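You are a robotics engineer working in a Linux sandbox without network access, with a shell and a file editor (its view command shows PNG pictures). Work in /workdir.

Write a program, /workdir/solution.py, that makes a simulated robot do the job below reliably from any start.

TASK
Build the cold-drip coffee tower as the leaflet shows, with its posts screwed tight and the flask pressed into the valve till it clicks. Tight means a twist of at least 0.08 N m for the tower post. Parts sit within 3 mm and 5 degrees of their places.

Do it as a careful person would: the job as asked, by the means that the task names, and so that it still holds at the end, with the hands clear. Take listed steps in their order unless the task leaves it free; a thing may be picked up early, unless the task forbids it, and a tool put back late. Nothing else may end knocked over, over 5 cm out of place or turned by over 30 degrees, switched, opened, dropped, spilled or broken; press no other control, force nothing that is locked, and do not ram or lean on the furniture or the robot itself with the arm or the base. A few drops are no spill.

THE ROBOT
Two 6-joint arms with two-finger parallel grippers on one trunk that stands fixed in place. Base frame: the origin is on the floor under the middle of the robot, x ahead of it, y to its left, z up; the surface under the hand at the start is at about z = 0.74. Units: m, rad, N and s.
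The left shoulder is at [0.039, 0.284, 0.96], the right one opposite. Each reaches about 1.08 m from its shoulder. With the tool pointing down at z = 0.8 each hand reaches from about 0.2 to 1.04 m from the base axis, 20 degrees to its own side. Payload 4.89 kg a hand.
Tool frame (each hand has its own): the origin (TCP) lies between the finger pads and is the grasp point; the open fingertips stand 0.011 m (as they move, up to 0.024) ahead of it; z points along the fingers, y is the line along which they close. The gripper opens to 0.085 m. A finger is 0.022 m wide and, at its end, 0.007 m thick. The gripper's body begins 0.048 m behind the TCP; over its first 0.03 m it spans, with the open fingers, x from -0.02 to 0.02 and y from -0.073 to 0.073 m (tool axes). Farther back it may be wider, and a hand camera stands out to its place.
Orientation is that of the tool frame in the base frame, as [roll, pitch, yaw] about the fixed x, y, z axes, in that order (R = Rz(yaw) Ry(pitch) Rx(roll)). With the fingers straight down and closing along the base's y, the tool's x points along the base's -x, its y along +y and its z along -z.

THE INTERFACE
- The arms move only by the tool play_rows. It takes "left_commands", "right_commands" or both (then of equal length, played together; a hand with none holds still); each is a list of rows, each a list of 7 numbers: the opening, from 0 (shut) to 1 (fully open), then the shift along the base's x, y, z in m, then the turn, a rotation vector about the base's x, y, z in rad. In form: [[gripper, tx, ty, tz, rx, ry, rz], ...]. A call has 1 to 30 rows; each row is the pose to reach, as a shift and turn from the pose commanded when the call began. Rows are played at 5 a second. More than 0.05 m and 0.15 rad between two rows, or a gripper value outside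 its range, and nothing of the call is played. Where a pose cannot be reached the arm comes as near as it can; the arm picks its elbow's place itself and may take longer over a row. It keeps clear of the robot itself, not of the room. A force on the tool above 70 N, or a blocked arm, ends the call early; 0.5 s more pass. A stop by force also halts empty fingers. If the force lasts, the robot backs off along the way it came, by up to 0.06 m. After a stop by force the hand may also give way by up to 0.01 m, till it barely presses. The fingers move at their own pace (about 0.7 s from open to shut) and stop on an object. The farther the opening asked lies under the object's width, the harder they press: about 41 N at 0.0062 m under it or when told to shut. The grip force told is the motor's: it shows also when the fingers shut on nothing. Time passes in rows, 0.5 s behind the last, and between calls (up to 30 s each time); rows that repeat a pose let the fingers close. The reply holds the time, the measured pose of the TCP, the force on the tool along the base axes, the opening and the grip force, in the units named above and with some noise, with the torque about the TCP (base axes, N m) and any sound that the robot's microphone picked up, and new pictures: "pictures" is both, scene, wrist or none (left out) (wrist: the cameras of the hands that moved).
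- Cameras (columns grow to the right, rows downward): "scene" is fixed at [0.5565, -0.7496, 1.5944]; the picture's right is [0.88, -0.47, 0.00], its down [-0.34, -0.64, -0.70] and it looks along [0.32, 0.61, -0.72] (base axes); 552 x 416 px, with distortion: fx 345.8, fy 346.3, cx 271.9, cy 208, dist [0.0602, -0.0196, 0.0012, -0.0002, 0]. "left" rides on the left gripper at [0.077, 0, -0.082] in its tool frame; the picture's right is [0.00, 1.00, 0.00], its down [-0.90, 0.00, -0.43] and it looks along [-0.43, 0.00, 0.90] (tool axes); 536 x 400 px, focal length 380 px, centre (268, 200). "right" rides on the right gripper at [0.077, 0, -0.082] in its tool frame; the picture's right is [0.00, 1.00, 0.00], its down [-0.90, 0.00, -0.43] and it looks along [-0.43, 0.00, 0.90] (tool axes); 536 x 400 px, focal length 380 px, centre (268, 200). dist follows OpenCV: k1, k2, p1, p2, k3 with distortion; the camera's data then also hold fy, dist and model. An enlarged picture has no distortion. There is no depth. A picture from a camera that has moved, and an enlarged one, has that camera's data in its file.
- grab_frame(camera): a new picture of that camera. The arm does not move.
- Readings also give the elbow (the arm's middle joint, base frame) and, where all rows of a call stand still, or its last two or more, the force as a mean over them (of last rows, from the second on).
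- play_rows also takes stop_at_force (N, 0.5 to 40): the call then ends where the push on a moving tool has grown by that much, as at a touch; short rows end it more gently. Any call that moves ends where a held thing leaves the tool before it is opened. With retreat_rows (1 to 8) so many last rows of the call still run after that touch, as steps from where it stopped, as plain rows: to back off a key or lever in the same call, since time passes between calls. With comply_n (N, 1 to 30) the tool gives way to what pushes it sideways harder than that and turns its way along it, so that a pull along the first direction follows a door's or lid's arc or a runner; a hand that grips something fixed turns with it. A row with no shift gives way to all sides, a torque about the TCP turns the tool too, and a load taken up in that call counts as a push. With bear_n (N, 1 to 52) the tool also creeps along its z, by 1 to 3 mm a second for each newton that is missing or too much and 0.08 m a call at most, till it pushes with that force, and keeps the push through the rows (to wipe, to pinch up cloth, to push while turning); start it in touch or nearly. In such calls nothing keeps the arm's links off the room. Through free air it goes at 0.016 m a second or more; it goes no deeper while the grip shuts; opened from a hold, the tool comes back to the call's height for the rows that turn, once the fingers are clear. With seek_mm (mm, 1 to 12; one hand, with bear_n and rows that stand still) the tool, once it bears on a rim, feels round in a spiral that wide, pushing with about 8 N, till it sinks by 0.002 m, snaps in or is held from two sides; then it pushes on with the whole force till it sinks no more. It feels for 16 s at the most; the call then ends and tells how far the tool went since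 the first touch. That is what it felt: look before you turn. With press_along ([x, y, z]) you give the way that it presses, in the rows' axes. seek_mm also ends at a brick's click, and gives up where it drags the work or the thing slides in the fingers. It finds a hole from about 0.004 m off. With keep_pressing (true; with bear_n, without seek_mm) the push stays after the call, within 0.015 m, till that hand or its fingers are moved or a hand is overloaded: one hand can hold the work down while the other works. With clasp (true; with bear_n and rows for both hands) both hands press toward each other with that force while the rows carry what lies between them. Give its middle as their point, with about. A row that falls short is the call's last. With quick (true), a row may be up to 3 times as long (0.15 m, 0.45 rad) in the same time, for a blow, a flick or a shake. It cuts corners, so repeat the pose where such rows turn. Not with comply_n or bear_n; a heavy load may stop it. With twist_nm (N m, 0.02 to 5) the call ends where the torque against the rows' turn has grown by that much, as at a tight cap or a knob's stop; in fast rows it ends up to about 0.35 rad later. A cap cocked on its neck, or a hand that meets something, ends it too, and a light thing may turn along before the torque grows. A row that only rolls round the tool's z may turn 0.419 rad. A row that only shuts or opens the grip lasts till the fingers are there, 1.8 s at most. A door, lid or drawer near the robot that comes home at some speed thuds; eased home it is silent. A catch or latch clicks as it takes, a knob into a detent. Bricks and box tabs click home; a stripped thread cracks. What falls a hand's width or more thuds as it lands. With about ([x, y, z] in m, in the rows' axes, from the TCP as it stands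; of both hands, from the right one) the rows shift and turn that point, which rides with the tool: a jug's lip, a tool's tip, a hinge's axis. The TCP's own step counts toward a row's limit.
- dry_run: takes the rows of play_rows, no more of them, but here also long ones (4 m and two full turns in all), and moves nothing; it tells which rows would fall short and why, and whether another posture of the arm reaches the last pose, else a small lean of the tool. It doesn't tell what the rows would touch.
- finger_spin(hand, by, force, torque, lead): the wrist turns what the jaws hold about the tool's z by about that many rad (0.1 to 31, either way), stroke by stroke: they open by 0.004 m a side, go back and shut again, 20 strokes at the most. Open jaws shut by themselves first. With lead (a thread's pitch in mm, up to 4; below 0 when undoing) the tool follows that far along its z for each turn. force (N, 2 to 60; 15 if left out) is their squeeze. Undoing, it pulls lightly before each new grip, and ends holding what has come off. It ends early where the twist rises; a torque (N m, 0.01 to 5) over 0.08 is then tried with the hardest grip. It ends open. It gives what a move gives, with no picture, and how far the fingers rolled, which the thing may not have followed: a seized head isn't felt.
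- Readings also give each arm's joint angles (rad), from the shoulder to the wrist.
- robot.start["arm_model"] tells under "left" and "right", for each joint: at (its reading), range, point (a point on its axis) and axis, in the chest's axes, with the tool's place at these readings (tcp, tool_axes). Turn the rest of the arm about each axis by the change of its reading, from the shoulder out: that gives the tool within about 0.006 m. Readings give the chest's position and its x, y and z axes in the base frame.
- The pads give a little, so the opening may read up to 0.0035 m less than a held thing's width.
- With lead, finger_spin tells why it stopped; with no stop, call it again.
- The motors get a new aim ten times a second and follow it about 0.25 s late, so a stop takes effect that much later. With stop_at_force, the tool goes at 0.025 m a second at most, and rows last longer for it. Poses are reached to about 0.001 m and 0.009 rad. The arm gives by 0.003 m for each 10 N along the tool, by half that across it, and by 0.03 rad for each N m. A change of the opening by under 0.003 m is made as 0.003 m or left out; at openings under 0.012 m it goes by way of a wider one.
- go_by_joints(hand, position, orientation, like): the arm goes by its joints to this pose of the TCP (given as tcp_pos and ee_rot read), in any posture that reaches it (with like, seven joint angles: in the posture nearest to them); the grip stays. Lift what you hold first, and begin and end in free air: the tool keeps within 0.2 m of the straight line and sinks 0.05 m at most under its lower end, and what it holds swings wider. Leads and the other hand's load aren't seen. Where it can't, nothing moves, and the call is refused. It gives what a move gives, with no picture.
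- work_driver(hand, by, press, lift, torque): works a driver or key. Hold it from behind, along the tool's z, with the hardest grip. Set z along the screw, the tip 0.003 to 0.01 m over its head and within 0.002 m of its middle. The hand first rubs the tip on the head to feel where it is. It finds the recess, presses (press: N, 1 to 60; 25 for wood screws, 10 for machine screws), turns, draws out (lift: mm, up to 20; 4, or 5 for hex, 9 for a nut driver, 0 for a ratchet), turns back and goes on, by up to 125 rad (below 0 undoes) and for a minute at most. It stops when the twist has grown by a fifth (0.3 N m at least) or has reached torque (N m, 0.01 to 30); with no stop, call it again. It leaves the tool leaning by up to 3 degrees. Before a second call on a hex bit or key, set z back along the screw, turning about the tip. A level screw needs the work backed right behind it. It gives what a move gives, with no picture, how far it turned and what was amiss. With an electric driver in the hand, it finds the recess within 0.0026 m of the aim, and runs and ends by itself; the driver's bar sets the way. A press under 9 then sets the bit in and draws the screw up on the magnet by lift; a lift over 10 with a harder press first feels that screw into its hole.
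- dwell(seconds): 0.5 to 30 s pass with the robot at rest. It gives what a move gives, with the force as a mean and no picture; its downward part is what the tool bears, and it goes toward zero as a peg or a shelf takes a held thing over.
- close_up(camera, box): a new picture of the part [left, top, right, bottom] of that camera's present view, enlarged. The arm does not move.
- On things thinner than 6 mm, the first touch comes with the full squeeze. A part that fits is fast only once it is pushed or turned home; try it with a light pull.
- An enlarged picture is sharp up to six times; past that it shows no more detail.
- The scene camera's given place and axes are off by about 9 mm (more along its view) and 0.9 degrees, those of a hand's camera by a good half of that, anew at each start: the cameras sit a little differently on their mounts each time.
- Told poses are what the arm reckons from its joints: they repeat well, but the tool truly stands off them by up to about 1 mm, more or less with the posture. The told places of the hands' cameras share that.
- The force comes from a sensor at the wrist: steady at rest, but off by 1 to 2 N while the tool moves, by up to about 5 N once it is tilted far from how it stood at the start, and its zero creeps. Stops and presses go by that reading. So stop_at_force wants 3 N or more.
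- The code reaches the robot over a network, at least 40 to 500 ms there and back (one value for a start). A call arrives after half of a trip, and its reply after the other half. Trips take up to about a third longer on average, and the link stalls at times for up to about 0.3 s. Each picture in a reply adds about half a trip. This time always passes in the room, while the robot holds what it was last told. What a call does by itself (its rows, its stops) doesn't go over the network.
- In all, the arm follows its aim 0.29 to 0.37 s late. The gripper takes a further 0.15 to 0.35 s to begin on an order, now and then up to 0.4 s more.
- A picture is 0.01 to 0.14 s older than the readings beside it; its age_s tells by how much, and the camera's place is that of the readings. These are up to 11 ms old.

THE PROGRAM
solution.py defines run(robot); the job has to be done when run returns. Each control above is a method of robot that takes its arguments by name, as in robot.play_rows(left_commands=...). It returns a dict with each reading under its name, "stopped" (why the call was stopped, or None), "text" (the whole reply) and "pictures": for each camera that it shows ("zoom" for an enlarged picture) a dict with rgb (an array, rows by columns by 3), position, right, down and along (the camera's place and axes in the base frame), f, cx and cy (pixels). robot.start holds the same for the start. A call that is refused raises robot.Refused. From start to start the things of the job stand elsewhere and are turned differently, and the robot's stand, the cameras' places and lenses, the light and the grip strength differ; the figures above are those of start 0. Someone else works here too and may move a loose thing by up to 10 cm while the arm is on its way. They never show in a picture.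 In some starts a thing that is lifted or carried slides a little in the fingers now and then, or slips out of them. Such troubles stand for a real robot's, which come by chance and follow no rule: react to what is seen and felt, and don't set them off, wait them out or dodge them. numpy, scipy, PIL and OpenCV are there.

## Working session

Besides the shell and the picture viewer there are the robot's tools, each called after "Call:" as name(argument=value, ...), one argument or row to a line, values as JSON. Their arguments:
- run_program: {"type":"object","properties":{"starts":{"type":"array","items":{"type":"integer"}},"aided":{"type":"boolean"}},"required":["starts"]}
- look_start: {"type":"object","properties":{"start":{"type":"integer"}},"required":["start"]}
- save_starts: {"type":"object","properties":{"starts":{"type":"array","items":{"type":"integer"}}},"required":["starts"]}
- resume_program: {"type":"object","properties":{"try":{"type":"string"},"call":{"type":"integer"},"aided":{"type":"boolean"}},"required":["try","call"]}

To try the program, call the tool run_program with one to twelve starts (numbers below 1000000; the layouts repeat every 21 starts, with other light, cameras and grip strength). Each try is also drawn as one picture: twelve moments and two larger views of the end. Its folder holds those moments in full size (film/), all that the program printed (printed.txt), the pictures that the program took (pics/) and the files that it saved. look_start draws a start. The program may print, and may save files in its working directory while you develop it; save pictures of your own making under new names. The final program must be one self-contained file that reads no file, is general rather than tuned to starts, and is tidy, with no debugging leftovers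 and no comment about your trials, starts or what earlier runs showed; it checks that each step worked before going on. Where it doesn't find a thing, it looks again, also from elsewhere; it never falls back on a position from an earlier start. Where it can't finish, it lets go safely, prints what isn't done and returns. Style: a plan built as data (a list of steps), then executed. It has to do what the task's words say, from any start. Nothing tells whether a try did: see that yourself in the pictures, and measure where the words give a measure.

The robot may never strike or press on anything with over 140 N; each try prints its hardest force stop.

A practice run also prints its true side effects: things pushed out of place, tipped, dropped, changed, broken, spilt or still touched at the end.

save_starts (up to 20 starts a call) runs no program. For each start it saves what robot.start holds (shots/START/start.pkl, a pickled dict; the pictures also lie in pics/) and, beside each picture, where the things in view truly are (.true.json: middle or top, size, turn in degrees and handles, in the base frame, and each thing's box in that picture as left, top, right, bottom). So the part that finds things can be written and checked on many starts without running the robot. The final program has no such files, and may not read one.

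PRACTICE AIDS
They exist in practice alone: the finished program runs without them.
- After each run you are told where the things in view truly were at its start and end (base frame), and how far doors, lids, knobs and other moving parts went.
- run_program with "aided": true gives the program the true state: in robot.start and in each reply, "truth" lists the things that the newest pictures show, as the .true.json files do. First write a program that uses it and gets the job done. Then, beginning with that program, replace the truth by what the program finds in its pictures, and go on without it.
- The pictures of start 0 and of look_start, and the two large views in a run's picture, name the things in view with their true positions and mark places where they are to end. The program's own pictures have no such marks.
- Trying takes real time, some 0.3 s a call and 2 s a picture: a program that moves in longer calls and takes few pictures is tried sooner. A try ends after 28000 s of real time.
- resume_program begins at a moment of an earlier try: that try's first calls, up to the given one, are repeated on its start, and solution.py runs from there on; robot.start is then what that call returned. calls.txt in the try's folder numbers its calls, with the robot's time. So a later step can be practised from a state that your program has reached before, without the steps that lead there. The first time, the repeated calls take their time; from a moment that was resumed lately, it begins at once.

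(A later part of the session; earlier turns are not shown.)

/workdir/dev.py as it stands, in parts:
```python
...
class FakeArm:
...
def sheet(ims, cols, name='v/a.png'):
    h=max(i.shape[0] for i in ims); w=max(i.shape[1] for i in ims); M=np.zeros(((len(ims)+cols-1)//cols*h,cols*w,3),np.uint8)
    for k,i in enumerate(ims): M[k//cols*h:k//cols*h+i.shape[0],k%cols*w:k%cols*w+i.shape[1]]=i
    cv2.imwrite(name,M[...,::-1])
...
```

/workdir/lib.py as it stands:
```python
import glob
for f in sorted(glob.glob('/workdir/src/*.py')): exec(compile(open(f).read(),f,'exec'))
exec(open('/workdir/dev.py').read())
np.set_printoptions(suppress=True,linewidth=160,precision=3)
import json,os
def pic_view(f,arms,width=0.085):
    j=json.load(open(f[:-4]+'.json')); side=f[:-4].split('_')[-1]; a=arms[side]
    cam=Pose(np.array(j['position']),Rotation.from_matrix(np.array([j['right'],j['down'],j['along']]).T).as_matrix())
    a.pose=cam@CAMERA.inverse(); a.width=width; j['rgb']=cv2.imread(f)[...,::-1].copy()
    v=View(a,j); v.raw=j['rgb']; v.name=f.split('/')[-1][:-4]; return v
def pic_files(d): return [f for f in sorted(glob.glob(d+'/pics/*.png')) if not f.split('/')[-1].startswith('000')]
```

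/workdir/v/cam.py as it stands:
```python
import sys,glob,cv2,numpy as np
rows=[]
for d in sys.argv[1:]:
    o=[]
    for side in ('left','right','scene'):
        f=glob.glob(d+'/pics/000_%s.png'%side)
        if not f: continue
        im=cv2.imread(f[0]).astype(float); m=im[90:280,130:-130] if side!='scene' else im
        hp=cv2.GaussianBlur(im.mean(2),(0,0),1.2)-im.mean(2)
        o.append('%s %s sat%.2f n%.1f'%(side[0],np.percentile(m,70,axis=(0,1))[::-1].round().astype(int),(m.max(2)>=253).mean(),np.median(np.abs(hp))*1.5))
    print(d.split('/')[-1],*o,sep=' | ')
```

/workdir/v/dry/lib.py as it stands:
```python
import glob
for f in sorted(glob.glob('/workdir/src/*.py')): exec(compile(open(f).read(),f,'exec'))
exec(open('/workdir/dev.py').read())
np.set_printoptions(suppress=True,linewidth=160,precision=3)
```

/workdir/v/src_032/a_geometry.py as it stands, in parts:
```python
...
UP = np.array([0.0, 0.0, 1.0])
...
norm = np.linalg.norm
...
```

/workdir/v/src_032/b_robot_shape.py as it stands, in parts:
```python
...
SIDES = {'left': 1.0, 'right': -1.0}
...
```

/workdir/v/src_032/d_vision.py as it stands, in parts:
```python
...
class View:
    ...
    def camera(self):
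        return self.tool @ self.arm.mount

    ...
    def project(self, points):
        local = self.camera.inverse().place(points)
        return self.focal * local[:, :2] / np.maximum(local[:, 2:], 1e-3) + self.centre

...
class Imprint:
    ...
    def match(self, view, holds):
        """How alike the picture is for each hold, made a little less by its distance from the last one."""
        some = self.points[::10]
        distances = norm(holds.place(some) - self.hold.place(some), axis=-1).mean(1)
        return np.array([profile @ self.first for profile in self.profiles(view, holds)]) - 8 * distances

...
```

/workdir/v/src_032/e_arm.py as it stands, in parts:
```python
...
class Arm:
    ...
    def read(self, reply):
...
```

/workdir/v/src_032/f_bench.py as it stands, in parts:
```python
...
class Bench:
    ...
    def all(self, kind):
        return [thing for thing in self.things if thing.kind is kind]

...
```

```bash
cd /workdir; python3 v/cam.py $(ls -d shots/* | sort -t/ -k2 -n) | sed 's/sat0.00 //g'
```

```text
0 | l [162 153 131] n1.7 | r [158 148 125] n2.2 | s [178 163 147] n1.3
1 | l [159 148 126] n1.3 | r [135 130 108] n0.8 | s [160 151 133] n1.3
2 | l [164 156 132] n0.7 | r [162 156 134] n2.1 | s [165 152 131] n1.9
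3 | l [221 211 186] n0.9 | r [163 158 137] n0.7 | s [139 137 128] n1.6
4 | l [166 160 144] n1.6 | r [161 151 129] n1.9 | s [156 163 159] sat0.01 n2.0
5 | l [176 162 141] n1.0 | r [136 126 105] n2.3 | s [134 129 118] n1.2
6 | l [171 164 145] n1.0 | r [162 152 127] n0.8 | s [133 127 112] n1.0
7 | l [157 150 128] n0.8 | r [182 170 140] n1.8 | s [166 146 126] n1.3
8 | l [171 163 139] n1.9 | r [158 138 110] n1.0 | s [163 159 143] n2.3
9 | l [186 166 135] n0.8 | r [162 142 110] n1.5 | s [154 144 122] n1.5
10 | l [160 149 124] n1.5 | r [146 133 106] n0.9 | s [163 144 115] n1.8
11 | l [159 151 138] n1.1 | r [161 172 163] n1.7 | s [168 163 150] n1.5
12 | l [152 131 103] n0.9 | r [176 160 128] n1.0 | s [152 144 123] n2.1
13 | l [211 197 166] n0.8 | r [156 149 122] n2.0 | s [141 137 121] n2.1
14 | l [184 174 147] n0.8 | r [156 149 122] n1.1 | s [130 116  97] n1.8
15 | l [167 161 139] n1.4 | r [162 151 124] n1.7 | s [163 155 136] n1.5
16 | l [175 165 141] n1.2 | r [158 138 108] n2.1 | s [158 147 121] n1.4
17 | l [155 151 131] n1.1 | r [165 155 131] n0.7 | s [141 135 122] n1.0
18 | l [190 172 147] n0.7 | r [181 167 143] n0.9 | s [181 162 140] sat0.01 n1.2
19 | l [144 135 114] n1.3 | r [141 127 103] n1.3 | s [154 145 128] n1.6
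1000 | l [134 128 113] n1.7 | r [137 128 107] n1.4 | s [137 140 130] n2.5
1001 | l [179 171 149] n1.2 | r [173 165 139] n2.2 | s [145 144 130] n1.3
1002 | l [173 166 143] n1.7 | r [185 171 139] n1.4 | s [166 160 144] n1.3
1003 | l [201 182 164] n1.7 | r [183 168 143] n0.9 | s [183 174 159] n1.9
1004 | l [164 157 130] n0.9 | r [153 140 114] n0.9 | s [151 148 129] n1.1
1005 | l [181 169 143] n1.1 | r [172 159 129] n0.8 | s [133 134 121] n1.9
1006 | l [143 146 130] n0.8 | r [168 154 127] n1.3 | s [136 142 129] n1.2
1007 | l [179 166 143] n1.1 | r [162 150 120] n1.0 | s [148 145 129] n1.9
1008 | l [161 144 118] n0.9 | r [159 144 113] n1.8 | s [132 121 103] n1.2
1009 | l [171 162 143] n2.1 | r [167 160 137] n1.3 | s [167 161 146] n1.7
1010 | l [157 151 130] n1.2 | r [176 162 134] n0.9 | s [149 146 127] n1.1
1011 | l [146 142 124] n1.3 | r [148 141 118] n0.8 | s [155 151 135] n1.1
1012 | l [170 165 149] n1.2 | r [152 149 130] n1.5 | s [150 147 133] n1.2
1013 | l [158 153 131] n2.2 | r [142 130 104] n1.4 | s [136 135 121] n1.2
1014 | l [168 159 140] n1.1 | r [147 137 116] n1.6 | s [144 137 121] n1.0
1015 | l [168 155 130] n0.8 | r [157 154 130] n2.2 | s [156 147 132] n1.1
1016 | l [159 152 134] n0.7 | r [136 133 113] n0.7 | s [130 129 118] n2.2
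1017 | l [177 167 141] n0.9 | r [166 154 126] n1.4 | s [173 165 140] sat0.01 n1.0
1018 | l [172 160 139] n0.9 | r [168 159 140] n1.1 | s [162 152 133] n2.2
1019 | l [158 148 126] n1.4 | r [132 123 103] n0.9 | s [139 140 123] n2.0
1020 | l [160 152 135] n0.8 | r [146 138 117] n1.0 | s [150 147 134] n2.2
1021 | l [172 159 136] n0.9 | r [145 139 107] n0.7 | s [176 162 137] n1.8
1022 | l [208 192 161] n2.1 | r [153 135 107] n1.0 | s [163 153 131] n2.1
1023 | l [151 145 122] n1.9 | r [168 155 124] n1.3 | s [111 109  97] n2.1
1024 | l [161 153 130] n1.7 | r [185 173 142] n0.8 | s [171 166 146] n1.4
1025 | l [176 169 143] n1.4 | r [172 159 128] n1.1 | s [155 149 131] n1.5
1026 | l [156 150 137] n1.1 | r [151 141 121] n0.7 | s [144 129 120] n1.4
1027 | l [150 142 120] n1.2 | r [148 136 111] n1.9 | s [135 131 114] n1.9
1028 | l [177 168 148] n1.7 | r [168 165 149] n1.2 | s [144 146 137] n2.5
1029 | l [155 144 120] n0.9 | r [177 167 138] n0.9 | s [143 135 117] n1.0
1030 | l [176 163 132] n1.3 | r [183 168 136] n1.5 | s [141 131 110] n1.0
1031 | l [170 161 137] n0.7 | r [185 169 139] n1.1 | s [149 139 117] n0.9
1032 | l [170 159 132] n1.8 | r [157 148 125] n0.9 | s [156 147 129] n1.0
1033 | l [173 166 146] n1.8 | r [166 153 127] n1.1 | s [149 143 126] n1.9
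1034 | l [169 162 139] n2.0 | r [159 151 113] n1.1 | s [142 137 119] n0.9
1035 | l [136 131 117] n0.8 | r [162 152 129] n1.8 | s [138 132 121] n1.0
1036 | l [174 160 131] n0.9 | r [160 132  99] n1.0 | s [132 127 107] n1.6
1037 | l [181 164 135] n1.5 | r [117 107  86] n1.4 | s [120 115  98] n1.3
1038 | l [189 178 155] n1.2 | r [182 170 143] n0.8 | s [208 197 172] sat0.02 n1.0
1039 | l [190 182 164] n2.1 | r [147 143 125] n1.3 | s [155 146 127] n1.1
1040 | l [166 159 137] n2.3 | r [141 133 109] n0.6 | s [156 149 131] n1.0
1041 | l [166 157 133] n1.0 | r [168 156 126] n1.1 | s [155 144 114] n1.8
1042 | l [162 157 135] n0.8 | r [154 144 118] n0.8 | s [154 150 131] n1.9
1043 | l [181 175 151] n1.7 | r [148 144 116] n1.7 | s [152 149 138] n1.3
1044 | l [169 159 135] n2.1 | r [185 165 135] n1.2 | s [143 127 107] n1.3
1045 | l [170 167 150] n0.7 | r [162 156 137] n0.7 | s [155 155 150] n1.4
1046 | l [154 141 117] n0.9 | r [155 148 122] n1.2 | s [155 137 113] n1.4
1047 | l [182 173 149] n1.0 | r [196 186 155] n1.4 | s [191 185 162] sat0.01 n1.2
1048 | l [166 157 139] n1.1 | r [157 148 127] n1.4 | s [147 143 130] n1.0
1049 | l [147 135 115] n1.0 | r [138 126 104] n1.3 | s [174 162 148] n1.8
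1050 | l [174 168 147] n1.1 | r [207 192 151] n0.8 | s [166 157 137] n1.1
1051 | l [220 199 168] n2.2 | r [191 180 153] n1.8 | s [163 160 146] n1.2
1052 | l [166 157 137] n0.9 | r [160 150 120] n1.1 | s [146 142 126] n1.0
1053 | l [175 167 150] n1.2 | r [156 152 130] n1.2 | s [160 154 142] n1.0
1054 | l [199 173 138] n1.0 | r [182 168 135] n1.4 | s [173 169 149] n1.1
1055 | l [165 157 133] n1.6 | r [156 147 122] n1.2 | s [143 136 117] n1.8
1056 | l [164 151 124] n1.3 | r [155 146 123] n0.7 | s [143 131 113] n1.5
1057 | l [163 145 120] n0.7 | r [142 132 107] n0.9 | s [159 148 125] n1.9
1058 | l [141 137 118] n1.2 | r [159 145 117] n1.0 | s [161 151 130] n1.1
1059 | l [141 134 118] n1.6 | r [220 203 171] sat0.01 n2.2 | s [142 144 132] n1.9
```

```bash
cd /workdir; cat > v/e.py <<'EOF'
import cv2,numpy as np
fs=['runs/032_start44/pics/000_right.png','runs/032_start44/pics/000_left.png','shots/2/pics/000_right.png','shots/1059/pics/000_right.png','shots/3/pics/000_left.png','shots/1037/pics/000_right.png']
ims=[cv2.imread(f) for f in fs]
print([i.mean().round() for i in ims])
cv2.imwrite('v/a.png',np.vstack([np.hstack(ims[:3]),np.hstack(ims[3:])]))
EOF
rm -f v/a.png; python3 v/e.py; cat runs/032_start44/pics/000_right.json; cat shots/2/pics/000_right.json
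```

```text
[np.float64(213.0), np.float64(114.0), np.float64(110.0), np.float64(141.0), np.float64(143.0), np.float64(91.0)]
{"position": [0.5062, -0.3598, 1.2164], "right": [0.0004, 1.0, -0.0011], "down": [0.9021, 0.0001, 0.4314], "along": [0.4314, -0.0011, -0.9021], "f": 380.3, "cx": 268.0, "cy": 200.0, "age_s": 0.038}{"position": [0.4503, -0.3245, 1.1342], "right": [-0.0005, 1.0, -0.0002], "down": [0.9026, 0.0005, 0.4305], "along": [0.4305, -0.0, -0.9026], "f": 380.3, "cx": 268.0, "cy": 200.0, "age_s": 0.042}
```

View /workdir/v/a.png

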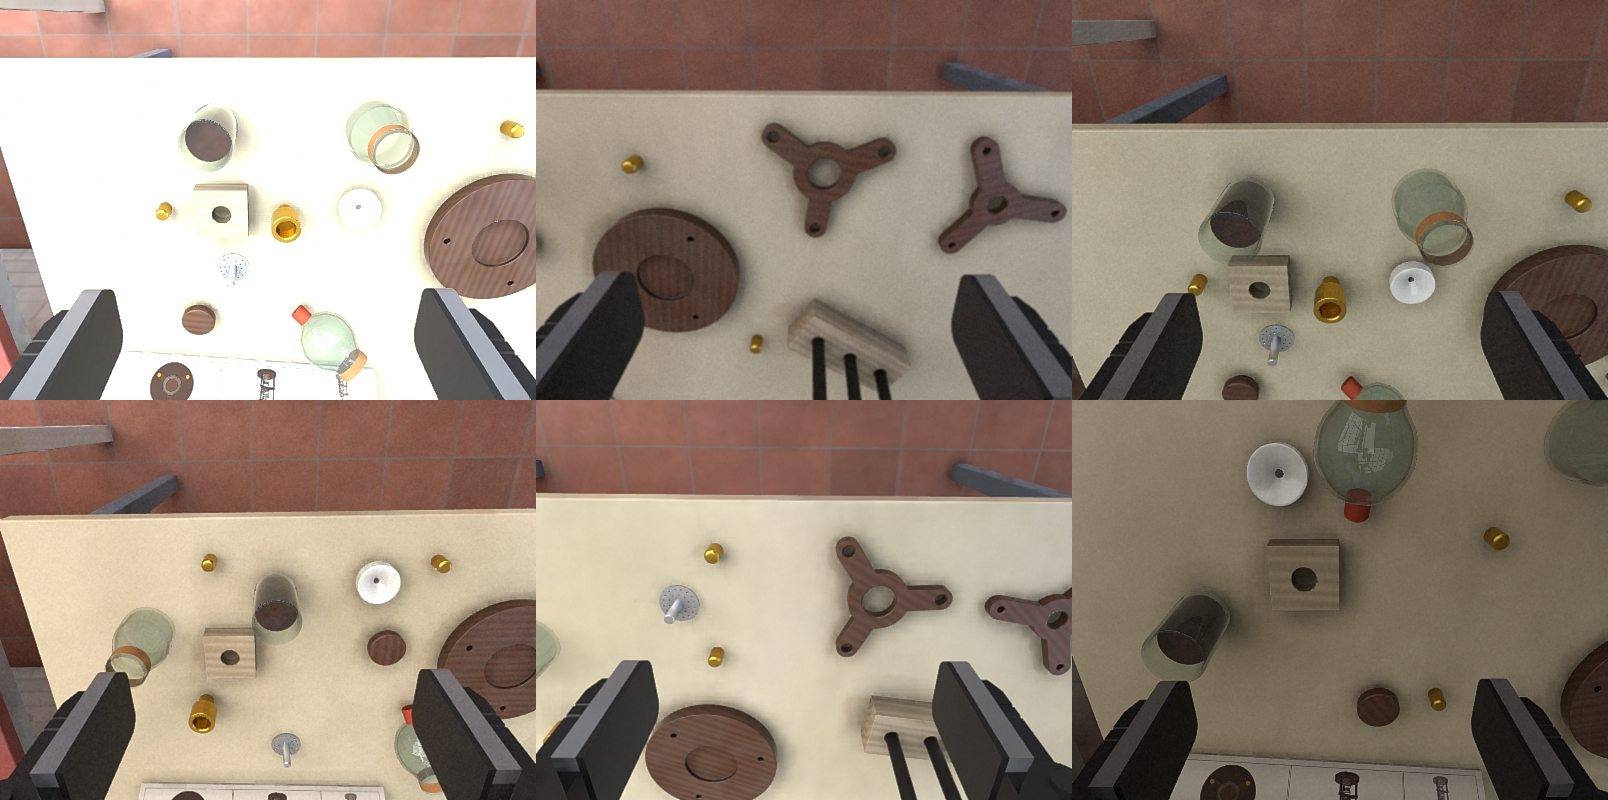

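```bash
cd /workdir; export OMP_NUM_THREADS=1; cat > v/crop.py <<'EOF'
import sys
exec(open('lib.py').read())
d=sys.argv[1]; P=np.array(list(map(float,sys.argv[2].split(',')))); lo,hi=map(int,sys.argv[3].split('-')); size=float(sys.argv[4]) if len(sys.argv)>4 else 0.07
arms={s:FakeArm(s) for s in SIDES}; ims=[]
for f in pic_files(d):
    n=int(f.split('/')[-1][:3])
    if not lo<=n<=hi: continue
    v=pic_view(f,arms); uv=v.project(P[None])[0]; dist=norm(v.camera.p-P)
    if not ((uv>5).all() and (uv<v.size-5).all()): continue
    r=int(380*size/dist); up=v.project(P[None]+0.01*UP)[0]-uv; ang=np.degrees(np.arctan2(up[0],-up[1])) if norm(up)>1 else 180
    M=cv2.getRotationMatrix2D(tuple(map(float,uv)),ang,110/r); M[:,2]+=110-uv
    im=cv2.warpAffine(v.raw,M,(220,220),flags=cv2.INTER_CUBIC)
    cv2.putText(im,'%s %d'%(v.name[:5],np.degrees(np.arccos((v.camera.p-P)[2]/dist))),(3,14),0,0.5,(255,255,0),1); ims.append(im)
print(len(ims)); sheet(ims[:42],7)
EOF
rm -f v/a.png; cat runs/032_start50/printed.txt; python3 v/crop.py runs/032_start50 0.67,0.036,0.865 250-660
```

```text
put the funnel on the carafe: the funnel slipped out of the fingers
put the funnel on the carafe: the funnel slipped out of the fingers
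slide the large holder down the posts: the large holder slipped out of the fingers
41
```

View /workdir/v/a.png

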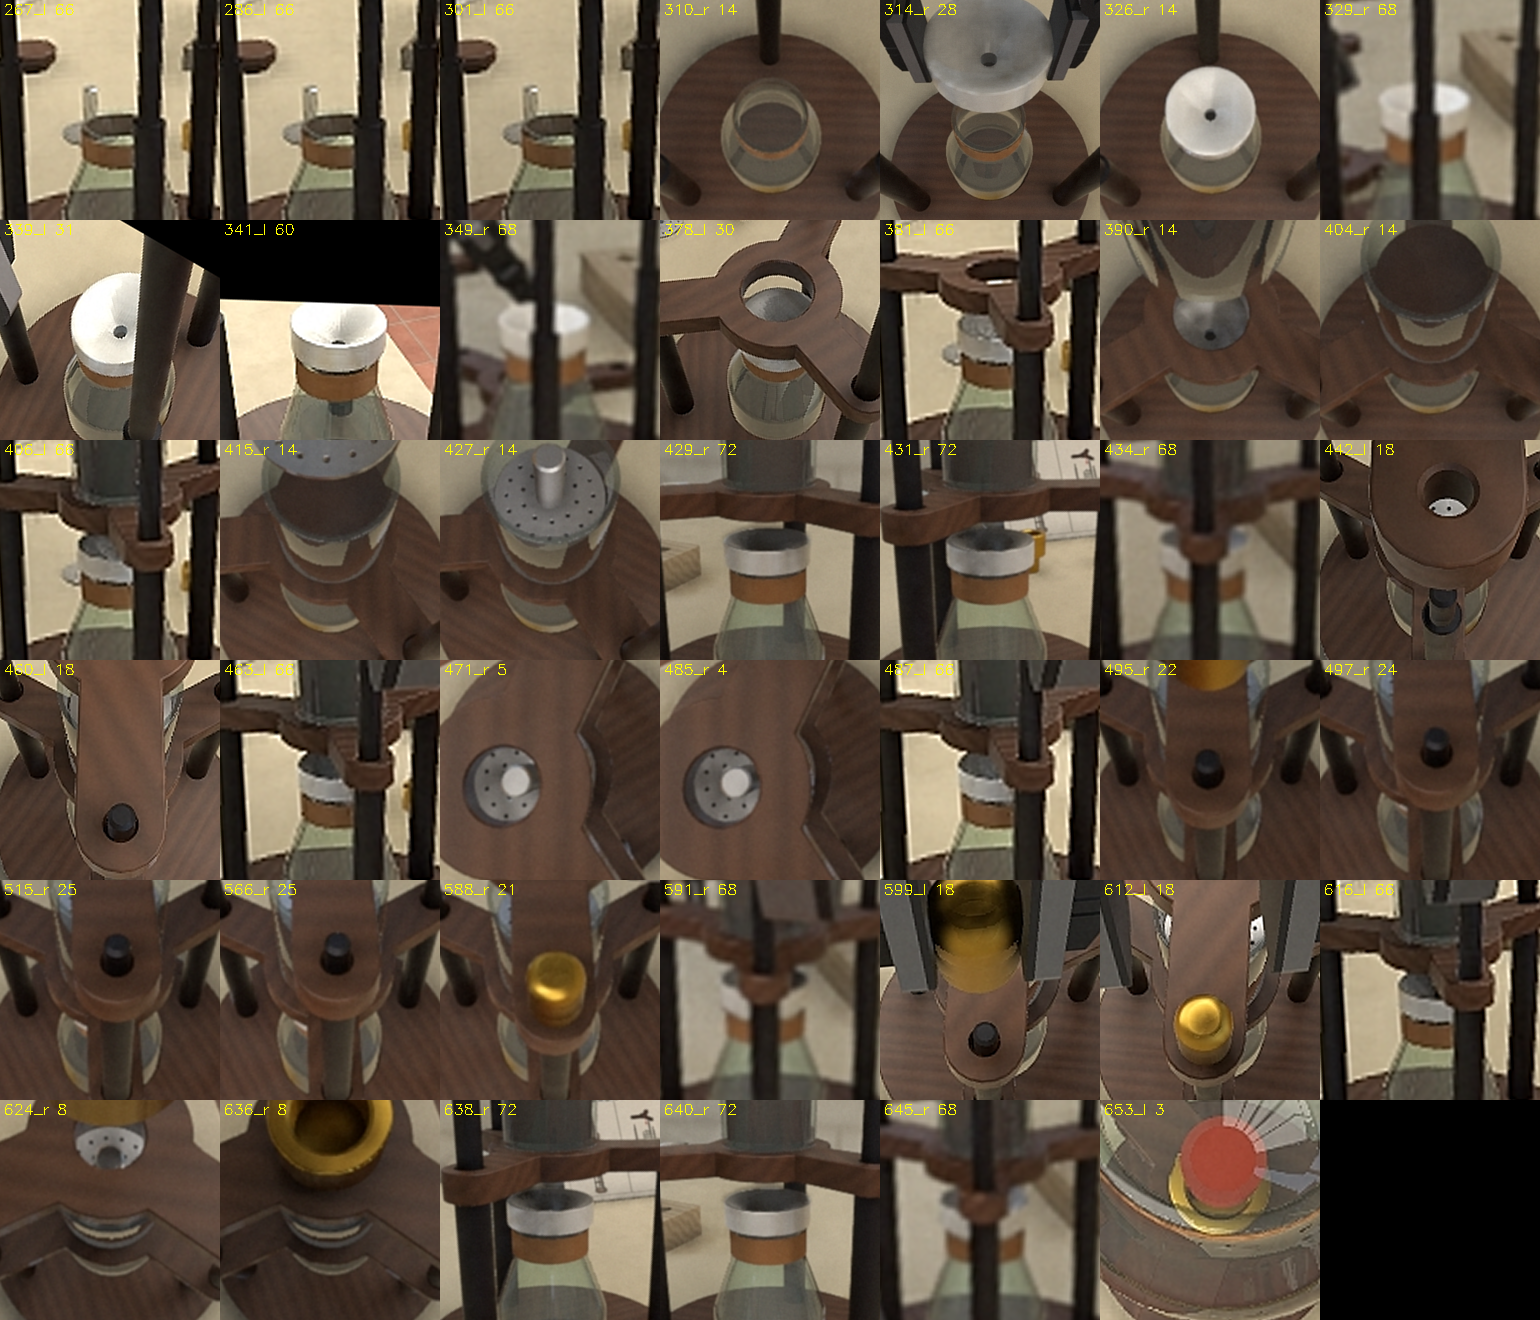

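```bash
cd /workdir; export OMP_NUM_THREADS=1; ls runs/032_start50/pics | grep png | tail -16 | tr '\n' ' '; tail -3 runs/032_start50/calls.txt; rm -f v/a.png; python3 v/crop.py runs/032_start50 0.67,0.036,0.865 641-999; cp v/a.png v/b.png; rm v/a.png;  python3 v/crop.py runs/032_start59 0.676,0.035,0.865 200-999; python3 -c "
import cv2,numpy as np
a,b=cv2.imread('v/a.png'),cv2.imread('v/b.png'); cv2.imwrite('v/a.png',np.vstack([b,a]))"
```

```text
617_right.png 621_right.png 624_right.png 636_right.png 638_right.png 640_right.png 645_right.png 646_left.png 650_left.png 653_left.png 684_left.png 690_left.png 691_right.png 695_right.png 698_right.png 710_right.png 656 1636.5 s play_rows
657 1641.5 s play_rows
658 1643.3 s play_rows
6
68
```

View /workdir/v/a.png

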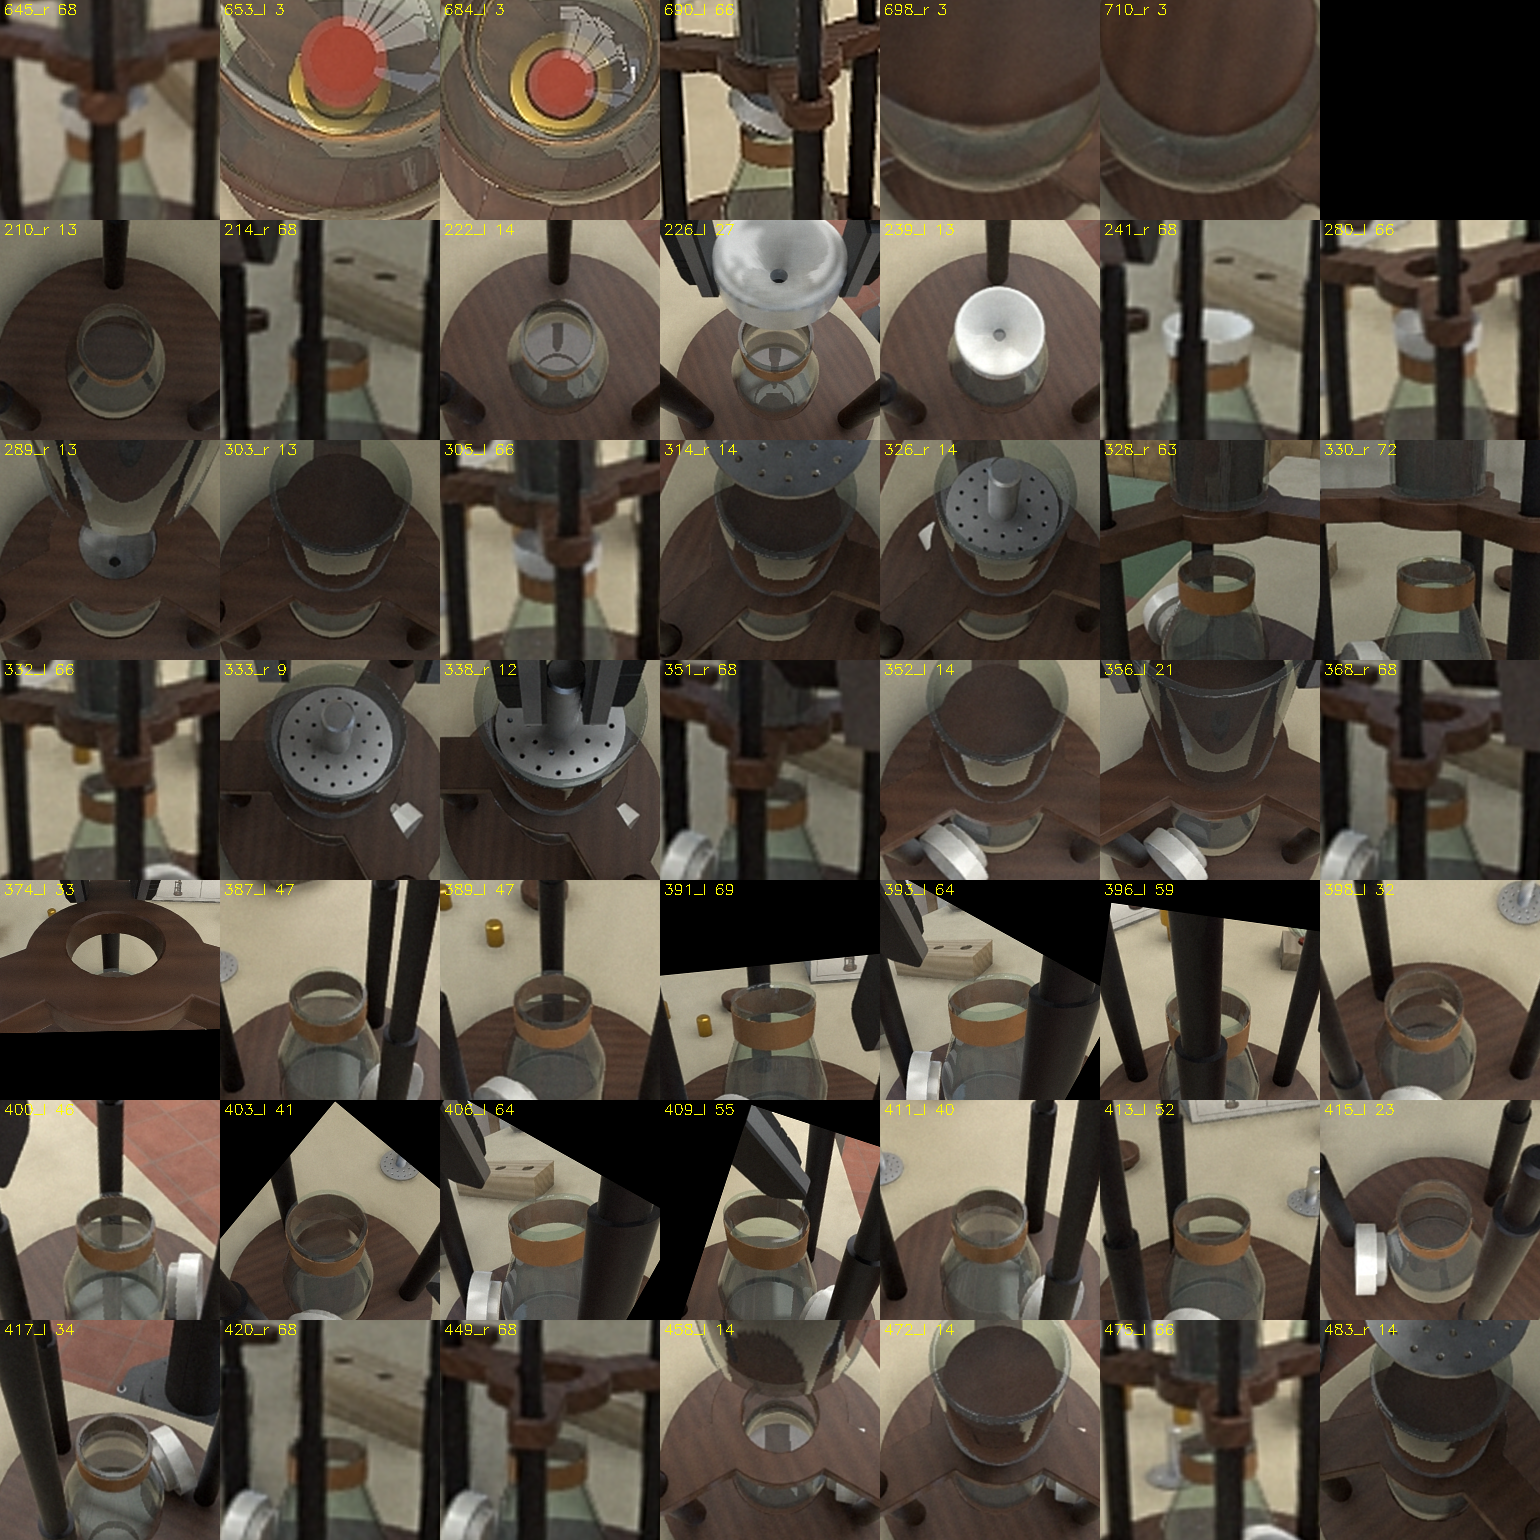

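```bash
cd /workdir; ls runs | tr '\n' ' '; cat > v/e.py <<'EOF'
import sys,glob,pickle,re
for d in sys.argv[1:]:
    print('==',d); last=None
    steps={}
    for l in open(d+'/log.txt'):
        m=re.match(r'(\d+)/(\d+) == step \d+ (.*) t ([\d.]+)',l)
        if m: steps[int(m[2])]=m[3][:22]+' t'+m[4]
    for f in sorted(glob.glob(d+'/view*.pkl')):
        n=int(f[-7:-4]); T={t['name']:t for t in pickle.load(open(f,'rb'))['truth'] or []}
        if 'china funnel' in T and T['china funnel']['centre'][2]>0.85 and T['china funnel']['centre'][2]<0.872:
            row=[(k[-6:],[round(x*1000) for x in T[k]['centre']],T[k]['yaw'],T[k]['tilt']) for k in ('china funnel','glass carafe','weighted tower base') if k in T]
            if len(row)==3 and row!=last: print(n,steps[max(k for k in steps if k<n)],*row); last=row
EOF
python3 v/e.py runs/029_start15 runs/029_start22 runs/029_start38 runs/031_start21 runs/031_start26 runs/031_start28 runs/031_start30 | tr -d "'" | cut -c1-200
```

```text
002_start1 003_start0 004_start0 005_start0 006_start0 007_start0 008_start0 009_start0 010_start0 011_start0 012_start0 012_start21 013_start0 013_start1 013_start10 013_start11 013_start2 013_start3 013_start4 013_start5 013_start6 013_start7 013_start8 013_start9 014_start3 015_start3 016_start1 017_start0 017_start11 017_start14 017_start17 017_start2 017_start5 017_start8 018_start0 019_start0 020_start0 020_start1 020_start2 021_start1 022_start0 022_start1 022_start2 022_start3 023_start0 023_start1 023_start2 023_start3 023_start4 023_start5 023_start6 023_start7 024_start10 024_start11 024_start12 024_start13 024_start4 024_start6 024_start8 024_start9 025_start13 026_start13 027_start13 028_start13 029_start10 029_start13 029_start15 029_start16 029_start18 029_start19 029_start22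 029_start23 029_start35 029_start38 030_start38 031_start21 031_start24 031_start26 031_start28 031_start30 031_start31 031_start32 031_start33 031_start35 031_start36 032_start20 032_start43 032_start44 032_start46 032_start48 032_start50 032_start53 032_start55 032_start56 032_start59 == runs/029_start15
95 put the funnel on the  t1982.40 (funnel, [667, -81, 861], 45.0, 0) (carafe, [667, -81, 808], -98.0, 0) (r base, [666, -81, 752], 178.0, 0)
== runs/029_start22
53 put the funnel on the  t789.90 (funnel, [713, -20, 861], 147.0, 0) (carafe, [713, -19, 808], 92.0, 0) (r base, [713, -19, 752], 92.0, 0)
62 put the cup in the lar t913.90 (funnel, [714, -16, 867], 154.0, 16) (carafe, [712, -19, 808], 91.0, 0) (r base, [713, -19, 752], 92.0, 0)
== runs/029_start38
47 put the funnel on the  t708.60 (funnel, [673, 35, 861], 147.0, 0) (carafe, [673, 34, 808], 158.0, 0) (r base, [673, 35, 752], -89.0, 0)
55 put the cup in the lar t833.90 (funnel, [677, 34, 867], -176.0, 16) (carafe, [673, 34, 808], 158.0, 0) (r base, [673, 35, 752], -89.0, 0)
== runs/031_start21
67 put the funnel on the  t777.80 (funnel, [677, 35, 861], 51.0, 0) (carafe, [678, 35, 808], 4.0, 0) (r base, [678, 35, 752], -95.0, 0)
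== runs/031_start26
64 put the funnel on the  t780.80 (funnel, [678, 33, 861], 67.0, 0) (carafe, [679, 34, 808], 43.0, 0) (r base, [679, 34, 752], -179.0, 0)
74 put the cup in the lar t912.60 (funnel, [678, 34, 861], 72.0, 0) (carafe, [679, 34, 808], 45.0, 0) (r base, [679, 34, 752], -179.0, 0)
91 cap the first post t1150.50 (funnel, [679, 34, 861], 75.0, 0) (carafe, [679, 33, 808], 44.0, 0) (r base, [679, 34, 752], -179.0, 0)
== runs/031_start28
60 put the funnel on the  t730.80 (funnel, [680, 31, 861], 78.0, 0) (carafe, [681, 30, 808], -131.0, 0) (r base, [681, 30, 752], 104.0, 0)
70 put the cup in the lar t860.50 (funnel, [681, 30, 861], 73.0, 0) (carafe, [681, 30, 808], -136.0, 0) (r base, [681, 30, 752], 104.0, 0)
== runs/031_start30
60 put the funnel on the  t795.70 (funnel, [657, 74, 861], -34.0, 0) (carafe, [657, 74, 808], -168.0, 0) (r base, [657, 74, 752], -87.0, 0)
```

```bash
cd /workdir; cat > v/kick.py <<'EOF'
import sys,glob,pickle,re,os
import numpy as np
seat={'china funnel':(.855,.872),'glass carafe':(.805,.811),'grounds cup':(.935,.939),'drip spreader':(.981,.985),'drip valve':(1.041,1.045),'weighted tower base':(.75,.754)}
for d in sys.argv[1:]:
    if not os.path.exists(d+'/log.txt'): continue
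    steps={0:'?'}; L=open(d+'/log.txt').read().split('\n'); built={}
    for l in L:
        m=re.match(r'(\d+)/(\d+) == step \d+ (.*) t ([\d.]+)',l)
        if m: steps[int(m[2])]=m[3][:20]
    last={}; out=[]; start=None
    for f in sorted(glob.glob(d+'/view*.pkl')):
        n=int(f[-7:-4]); D=pickle.load(open(f,'rb')); T={t['name']:t for t in D['truth'] or []}
        st={x[0]:x[3] for x in D['things']}
        if st.get('carafe')!='built': continue
        start=start or n; ch=[]
        for k,(lo,hi) in seat.items():
            if k in T and lo<T[k]['centre'][2]<hi and st.get(k.split()[-1])=='built':
                if k in last and abs((T[k]['yaw']-last[k][0]+180)%360-180)>=2: ch.append('%s%+d(%d)'%(k.split()[-1][:4],(T[k]['yaw']-last[k][0]+180)%360-180,last[k][1]))
                last[k]=T[k]['yaw'],n
        if ch: out.append('   %d %s: %s'%(n,steps[max(k for k in steps if k<n)],' '.join(ch)))
    if start: print(d[5:],'to',steps[max(steps)]); out and print('\n'.join(out))
EOF
python3 v/kick.py runs/02[2349]_* runs/031_*
```

```text
022_start0 to slide the large hold
022_start1 to slide the large hold
022_start2 to press the flask into
   59 slide the large hold: funn+22(58) cara-2(58)
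023_start1 to lay the spreader in 
   53 put the funnel on th: cara-3(52)
023_start2 to move the hands clear
023_start4 to press the flask into
023_start5 to move the hands clear
   93 press the flask into: valv-2(92)
023_start7 to lay the spreader in 
024_start11 to move the hands clear
   102 press the flask into: funn+19(101) cara-7(101)
024_start12 to move the hands clear
   88 press the flask into: valv-2(87)
024_start13 to slide the large hold
   55 slide the large hold: funn+2(53) cara+2(53) base+4(53)
   56 slide the large hold: funn+6(55) cara+5(55) base+6(55)
024_start4 to move the hands clear
024_start6 to move the hands clear
024_start8 to move the hands clear
024_start9 to move the hands clear
029_start10 to move the hands clear
   71 put the cup in the l: funn-2(70) cara-3(70) base-3(70)
   72 put the cup in the l: funn-4(71) cara-4(71) base-4(71)
   82 put the cup in the l: cara+2(81) base+2(81)
   83 put the cup in the l: funn+7(82) cara+7(82) base+7(82)
   122 press the flask into: funn-11(121) valv-2(121)
029_start13 to move the hands clear
029_start15 to move the hands clear
   103 put the cup in the l: cara-3(102)
   131 press the flask into: valv-2(130)
029_start16 to move the hands clear
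   69 put the small holder: funn-17(68) cara-4(68)
029_start18 to move the hands clear
029_start19 to move the hands clear
029_start22 to move the hands clear
   62 put the cup in the l: funn+7(61)
029_start23 to move the hands clear
029_start38 to move the hands clear
   55 put the cup in the l: funn+37(54)
031_start21 to move the hands clear
031_start24 to move the hands clear
031_start26 to move the hands clear
   74 put the cup in the l: funn+5(73) cara+2(73)
   91 cap the first post: funn+3(90)
031_start28 to move the hands clear
   70 put the cup in the l: funn-5(69) cara-5(69)
031_start30 to move the hands clear
031_start31 to move the hands clear
031_start32 to put the small holder
031_start33 to move the hands clear
031_start35 to move the hands clear
031_start36 to move the hands clear
```

```bash
cd /workdir; for s in 22 38; do grep -E "^[0-9]+/(61|54) +lower" runs/029_start$s/log.txt | awk '{print $1,$3,$4,$5,$6,$8,$9,$10}' | head -30 | cut -c1-70 | paste - - ; echo; done; grep -E "^[0-9]+/68 +lower" runs/029_start16/log.txt;  grep -E "^[0-9]+/(89|90|91) " runs/031_start26/log.txt | cut -c1-120; grep -E "^[0-9]+/58 +lower" runs/022_start2/log.txt; grep -h "heard\|thud" runs/029_start{15,22,38,16,10}/trace.txt | cut -c1-200 | head -20
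```

```text
323/61 False [0.7 -0.1 28.3] [0.9 0.6 0.1]	325/61 True [0.8 -0.3 15.3] [0.4 0.6 0.0]
327/61 False [0.5 -0.3 7.6] [0.6 1.4 0.1]	330/61 True [0.6 -0.3 0.3] [0.5 0.6 1.5]
332/61 True [0.6 -0.3 0.3] [0.6 0.6 1.6]	334/61 True [0.6 -0.3 0.3] [0.5 0.7 1.6]
336/61 True [0.6 -0.3 0.2] [0.4 0.7 1.6]	338/61 True [0.6 -0.3 0.2] [0.5 0.7 1.6]
340/61 True [0.6 -0.3 0.2] [0.5 0.7 1.6]	342/61 True [0.6 -0.3 0.2] [0.6 0.8 1.6]
344/61 True [0.6 -0.3 0.2] [0.5 0.8 1.7]	346/61 True [0.6 -0.3 0.2] [0.5 0.7 1.6]
348/61 True [0.6 -0.3 0.2] [0.5 0.8 1.6]	350/61 True [0.6 -0.3 0.2] [0.5 0.8 1.6]
352/61 True [0.5 -0.3 0.2] [0.6 0.8 1.6]	354/61 True [0.5 -0.3 0.2] [0.5 0.8 1.6]
356/61 True [0.5 -0.3 0.2] [0.5 0.8 1.6]	358/61 True [0.5 -0.3 0.2] [0.5 0.8 1.6]
360/61 True [0.5 -0.3 0.2] [0.5 0.8 1.6]	362/61 True [0.5 -0.3 0.2] [0.5 0.8 1.6]
364/61 True [0.5 -0.3 0.2] [0.5 0.8 1.6]	366/61 True [0.5 -0.4 0.2] [0.6 0.9 1.6]
368/61 True [0.4 -0.3 0.2] [0.6 0.8 1.5]	370/61 True [0.5 -0.4 0.2] [0.5 0.8 1.6]
374/61 True [0.1 -0.2 0.1] [1.7 0.4 2.1]	

247/54 False [-0.3 1.2 68.3] [0.1 -0.1 0.2]	249/54 False [-0.8 0.8 27.7] [-0.1 -0.2 0.1]
251/54 False [-0.5 1.1 8.4] [0.0 0.2 0.2]	253/54 True [0.2 1.1 0.3] [-0.1 0.2 1.7]
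255/54 True [0.1 1.1 0.3] [-0.1 0.2 1.7]	257/54 True [0.1 1.1 0.3] [-0.0 0.3 1.8]
259/54 True [0.1 1.1 0.3] [-0.0 0.3 1.8]	261/54 True [0.1 1.1 0.3] [0.0 0.3 1.8]
263/54 True [0.1 1.1 0.3] [-0.0 0.3 1.8]	265/54 True [0.1 1.1 0.3] [-0.0 0.3 1.8]
267/54 True [0.1 1.1 0.3] [-0.0 0.3 1.9]	269/54 True [0.1 1.1 0.3] [0.0 0.3 1.9]
271/54 True [0.1 1.1 0.3] [0.0 0.3 1.9]	273/54 True [0.1 1.1 0.3] [-0.0 0.3 1.9]
275/54 True [0.1 1.1 0.3] [-0.0 0.3 1.9]	277/54 True [0.1 1.1 0.3] [-0.1 0.3 1.9]
279/54 True [0.1 1.1 0.3] [-0.1 0.3 1.9]	281/54 True [0.1 1.1 0.3] [-0.1 0.3 1.9]
283/54 True [0.1 1.1 0.3] [-0.1 0.3 1.9]	285/54 True [0.1 1.1 0.3] [-0.1 0.3 1.9]
287/54 True [0.1 1.1 0.3] [-0.1 0.2 1.9]	289/54 True [0.1 1.1 0.3] [-0.1 0.2 1.9]
291/54 True [0.1 1.1 0.3] [-0.0 0.2 1.9]	293/54 True [0.1 1.1 0.3] [-0.0 0.2 1.9]

316/68   lower False [-0.5 -0.7 39.5] push [-0.4 -0.1 0.4] Tz 0.03
318/68   lower False [-0.2 -0.5 8.3] push [-0.2 -0.3 -0.0] Tz 0.03
320/68   lower True [-0.0 -0.6 -0.3] push [-0.4 0.3 3.0] Tz 0.02
398/89     true-est *finia [-0.2 -0.  -0. ] t0
398/89   stands 0.91 [-0.1 0.1 -0.0] 0.91 0.28 0.35 0.34 0.46
401/90     true-est *finia [ 0.2  0.1 -0.2] t0
401/90   hold 0.85
401/90   tower [-0.1 0.7] 0.35 support 0.98 185
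401/90   tower [-0.2 0.9] 0.44 support 0.97 185
401/90   bearer [-0.3 -0.0] merit 0.00 8
405/90   lower False [0.2 0.6 38.8] push [-1.0 0.1 1.3]
407/90   lower True [-0.2 -0.2 9.3] push [-1.2 -0.8 2.6]
410/90   lower True [-0.5 -0.1 0.0] push [-1.0 0.0 3.7]
414/91     true-est sprea [-1.3 -1.4 -0.5] t0
414/91 confirm finial [-0.6 -0.3 0.0] merit 0.82 0.77 31
414/91 == step 16 cap the second post t 1209.00 cpu 99 MB 288
414/91 take finial right tilt 25.00 over
259/58   lower False [0.1 0.7 167.4] push [-0.4 -0.1 -0.1]
261/58   lower False [-0.3 0.2 127.4] push [-0.9 0.0 -0.0]
263/58   lower False [-0.6 0.2 87.3] push [-0.3 0.3 0.4]
265/58   lower False [-0.4 0.4 47.7] push [-0.1 -0.0 0.0]
267/58   lower False [-0.3 0.5 7.9] push [-1.0 0.3 -0.3]
269/58   lower True [-0.5 0.4 -0.2] push [-0.4 0.3 2.7]
479 t1289 r play_r 15 [-184.4  -64.9  229.8] p [ 571.    16.3 1173.7] F [ 1.1  0.7 -0.4] T [-0.12, 0.15, 0.0] w84.7 {'heard': 'thud'}
1067 t2634 r play_r 3 [-0.  -0.  -1.3] p [ 663.9  -86.  1177.7] F [-1.2  1.  21.7] T [-0.07, -0.13, -0.05] w47.1 {'heard': 'snap'}
586 t1546 r play_r 3 [-0.  -0.1 -1.3] p [ 710.2  -22.7 1177.5] F [ 0.4 -0.3 20. ] T [0.05, 0.36, 0.04] w46.7 {'heard': 'snap'}
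468 t1321 r play_r 3 [-0.1  0.  -1.3] p [ 671.5   29.3 1177.2] F [ 0.9  1.2 19.9] T [0.24, 0.09, 0.03] w47.9 {'heard': 'snap'}
446 t1345 r play_r 3 [-0.  -0.1 -1.3] p [ 698.6  -23.2 1176.3] F [-0.3  0.6 19.7] T [-0.26, -0.23, -0.1] w48.0 {'heard': 'snap'}
1274 t2580 r play_r 3 [-0.   0.  -1.3] p [ 700.6  -27.9 1177.3] F [ 1.5  2.1 22.4] T [-0.23, 0.06, 0.01] w47.6 {'heard': 'snap'}
```

```bash
cd /workdir; free -m | head -2; cat runs/032_start48/printed.txt; ls runs/032_start48/pics | grep png | sed -n 24,75p | tr '\n' ' ' | sed 's/.png//g'; cat > v/e.py <<'EOF'
import sys
exec(open('lib.py').read())
arms={s:FakeArm(s) for s in SIDES}
for f in pic_files(sys.argv[1]):
    n=int(f.split('/')[-1][:3])
    if int(sys.argv[2])<=n<=int(sys.argv[3]):
        v=pic_view(f,arms); print(v.name,v.tool.p,np.degrees(np.pi-v.tool.tilt).round(),end=' | ')
EOF
python3 v/e.py runs/032_start48 85 220
```

```text
               total        used        free      shared  buff/cache   available
Mem:            3984         365        2388          13        1477        3618
stand the first post in its hole: the post has turned in the fingers
while getting clear: the post slipped out of the fingers
stand the second post in its hole: the post is not where it was
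068_left 069_right 074_right 078_right 088_right 089_left 098_left 101_right 102_left 106_left 110_left 115_left 121_left 123_left 126_left 128_left 130_left 133_right 134_left 138_left 142_left 144_left 157_left 166_left 168_right 169_left 171_left 173_left 176_left 178_left 181_left 183_right 184_left 189_left 192_left 205_left 212_left 215_right 216_left 220_left 223_left 236_left 243_left 245_right 246_left 250_left 253_left 258_left 270_left 273_left 274_right 279_right 088_right [ 0.45 -0.55  1.14] 38.0 | 089_left [0.75  0.089 0.861] 0.0 | 098_left [0.689 0.012 0.964] 14.0 | 101_right [ 0.45 -0.55  1.14] 38.0 | 102_left [0.913 0.291 1.076] 35.0 | 106_left [0.944 0.326 1.011] 35.0 | 110_left [ 0.644 -0.065  1.105] 35.0 | 115_left [0.943 0.326 1.066] 35.0 | 121_left [0.824 0.302 1.051] 25.0 | 123_left [0.651 0.302 0.983] 55.0 | 126_left [0.663 0.289 0.924] 39.0 | 128_left [0.732 0.346 0.906] 42.0 | 130_left [0.742 0.454 0.926] 9.0 | 133_right [ 0.45 -0.55  1.14] 38.0 | 134_left [0.721 0.357 0.839] 25.0 | 138_left [0.737 0.327 0.767] 25.0 | 142_left [ 0.634 -0.066  0.928] 65.0 | 144_left [ 0.634 -0.066  0.928] 67.0 | 157_left [ 0.633 -0.066  0.928] 67.0 | 166_left [ 0.609 -0.004  1.117] 28.0 | 168_right [ 0.45 -0.55  1.14] 38.0 | 169_left [0.895 0.346 1.085] 25.0 | 171_left [0.895 0.354 1.052] 25.0 | 173_left [0.722 0.353 0.984] 55.0 | 176_left [0.784 0.34  0.964] 55.0 | 178_left [0.887 0.452 1.14 ] 23.0 | 181_left [0.888 0.277 1.066] 23.0 | 183_right [ 0.45 -0.55  1.14] 38.0 | 184_left [0.895 0.374 1.09 ] 12.0 | 189_left [0.909 0.366 1.011] 12.0 | 192_left [0.761 0.    1.105] 12.0 | 205_left [ 0.761 -0.001  1.105] 12.0 | 212_left [0.584 0.043 1.108] 3.0 | 215_right [ 0.45 -0.55  1.14] 38.0 | 216_left [0.874 0.436 1.09 ] 12.0 | 220_left [0.886 0.415 1.012] 12.0 | 
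```

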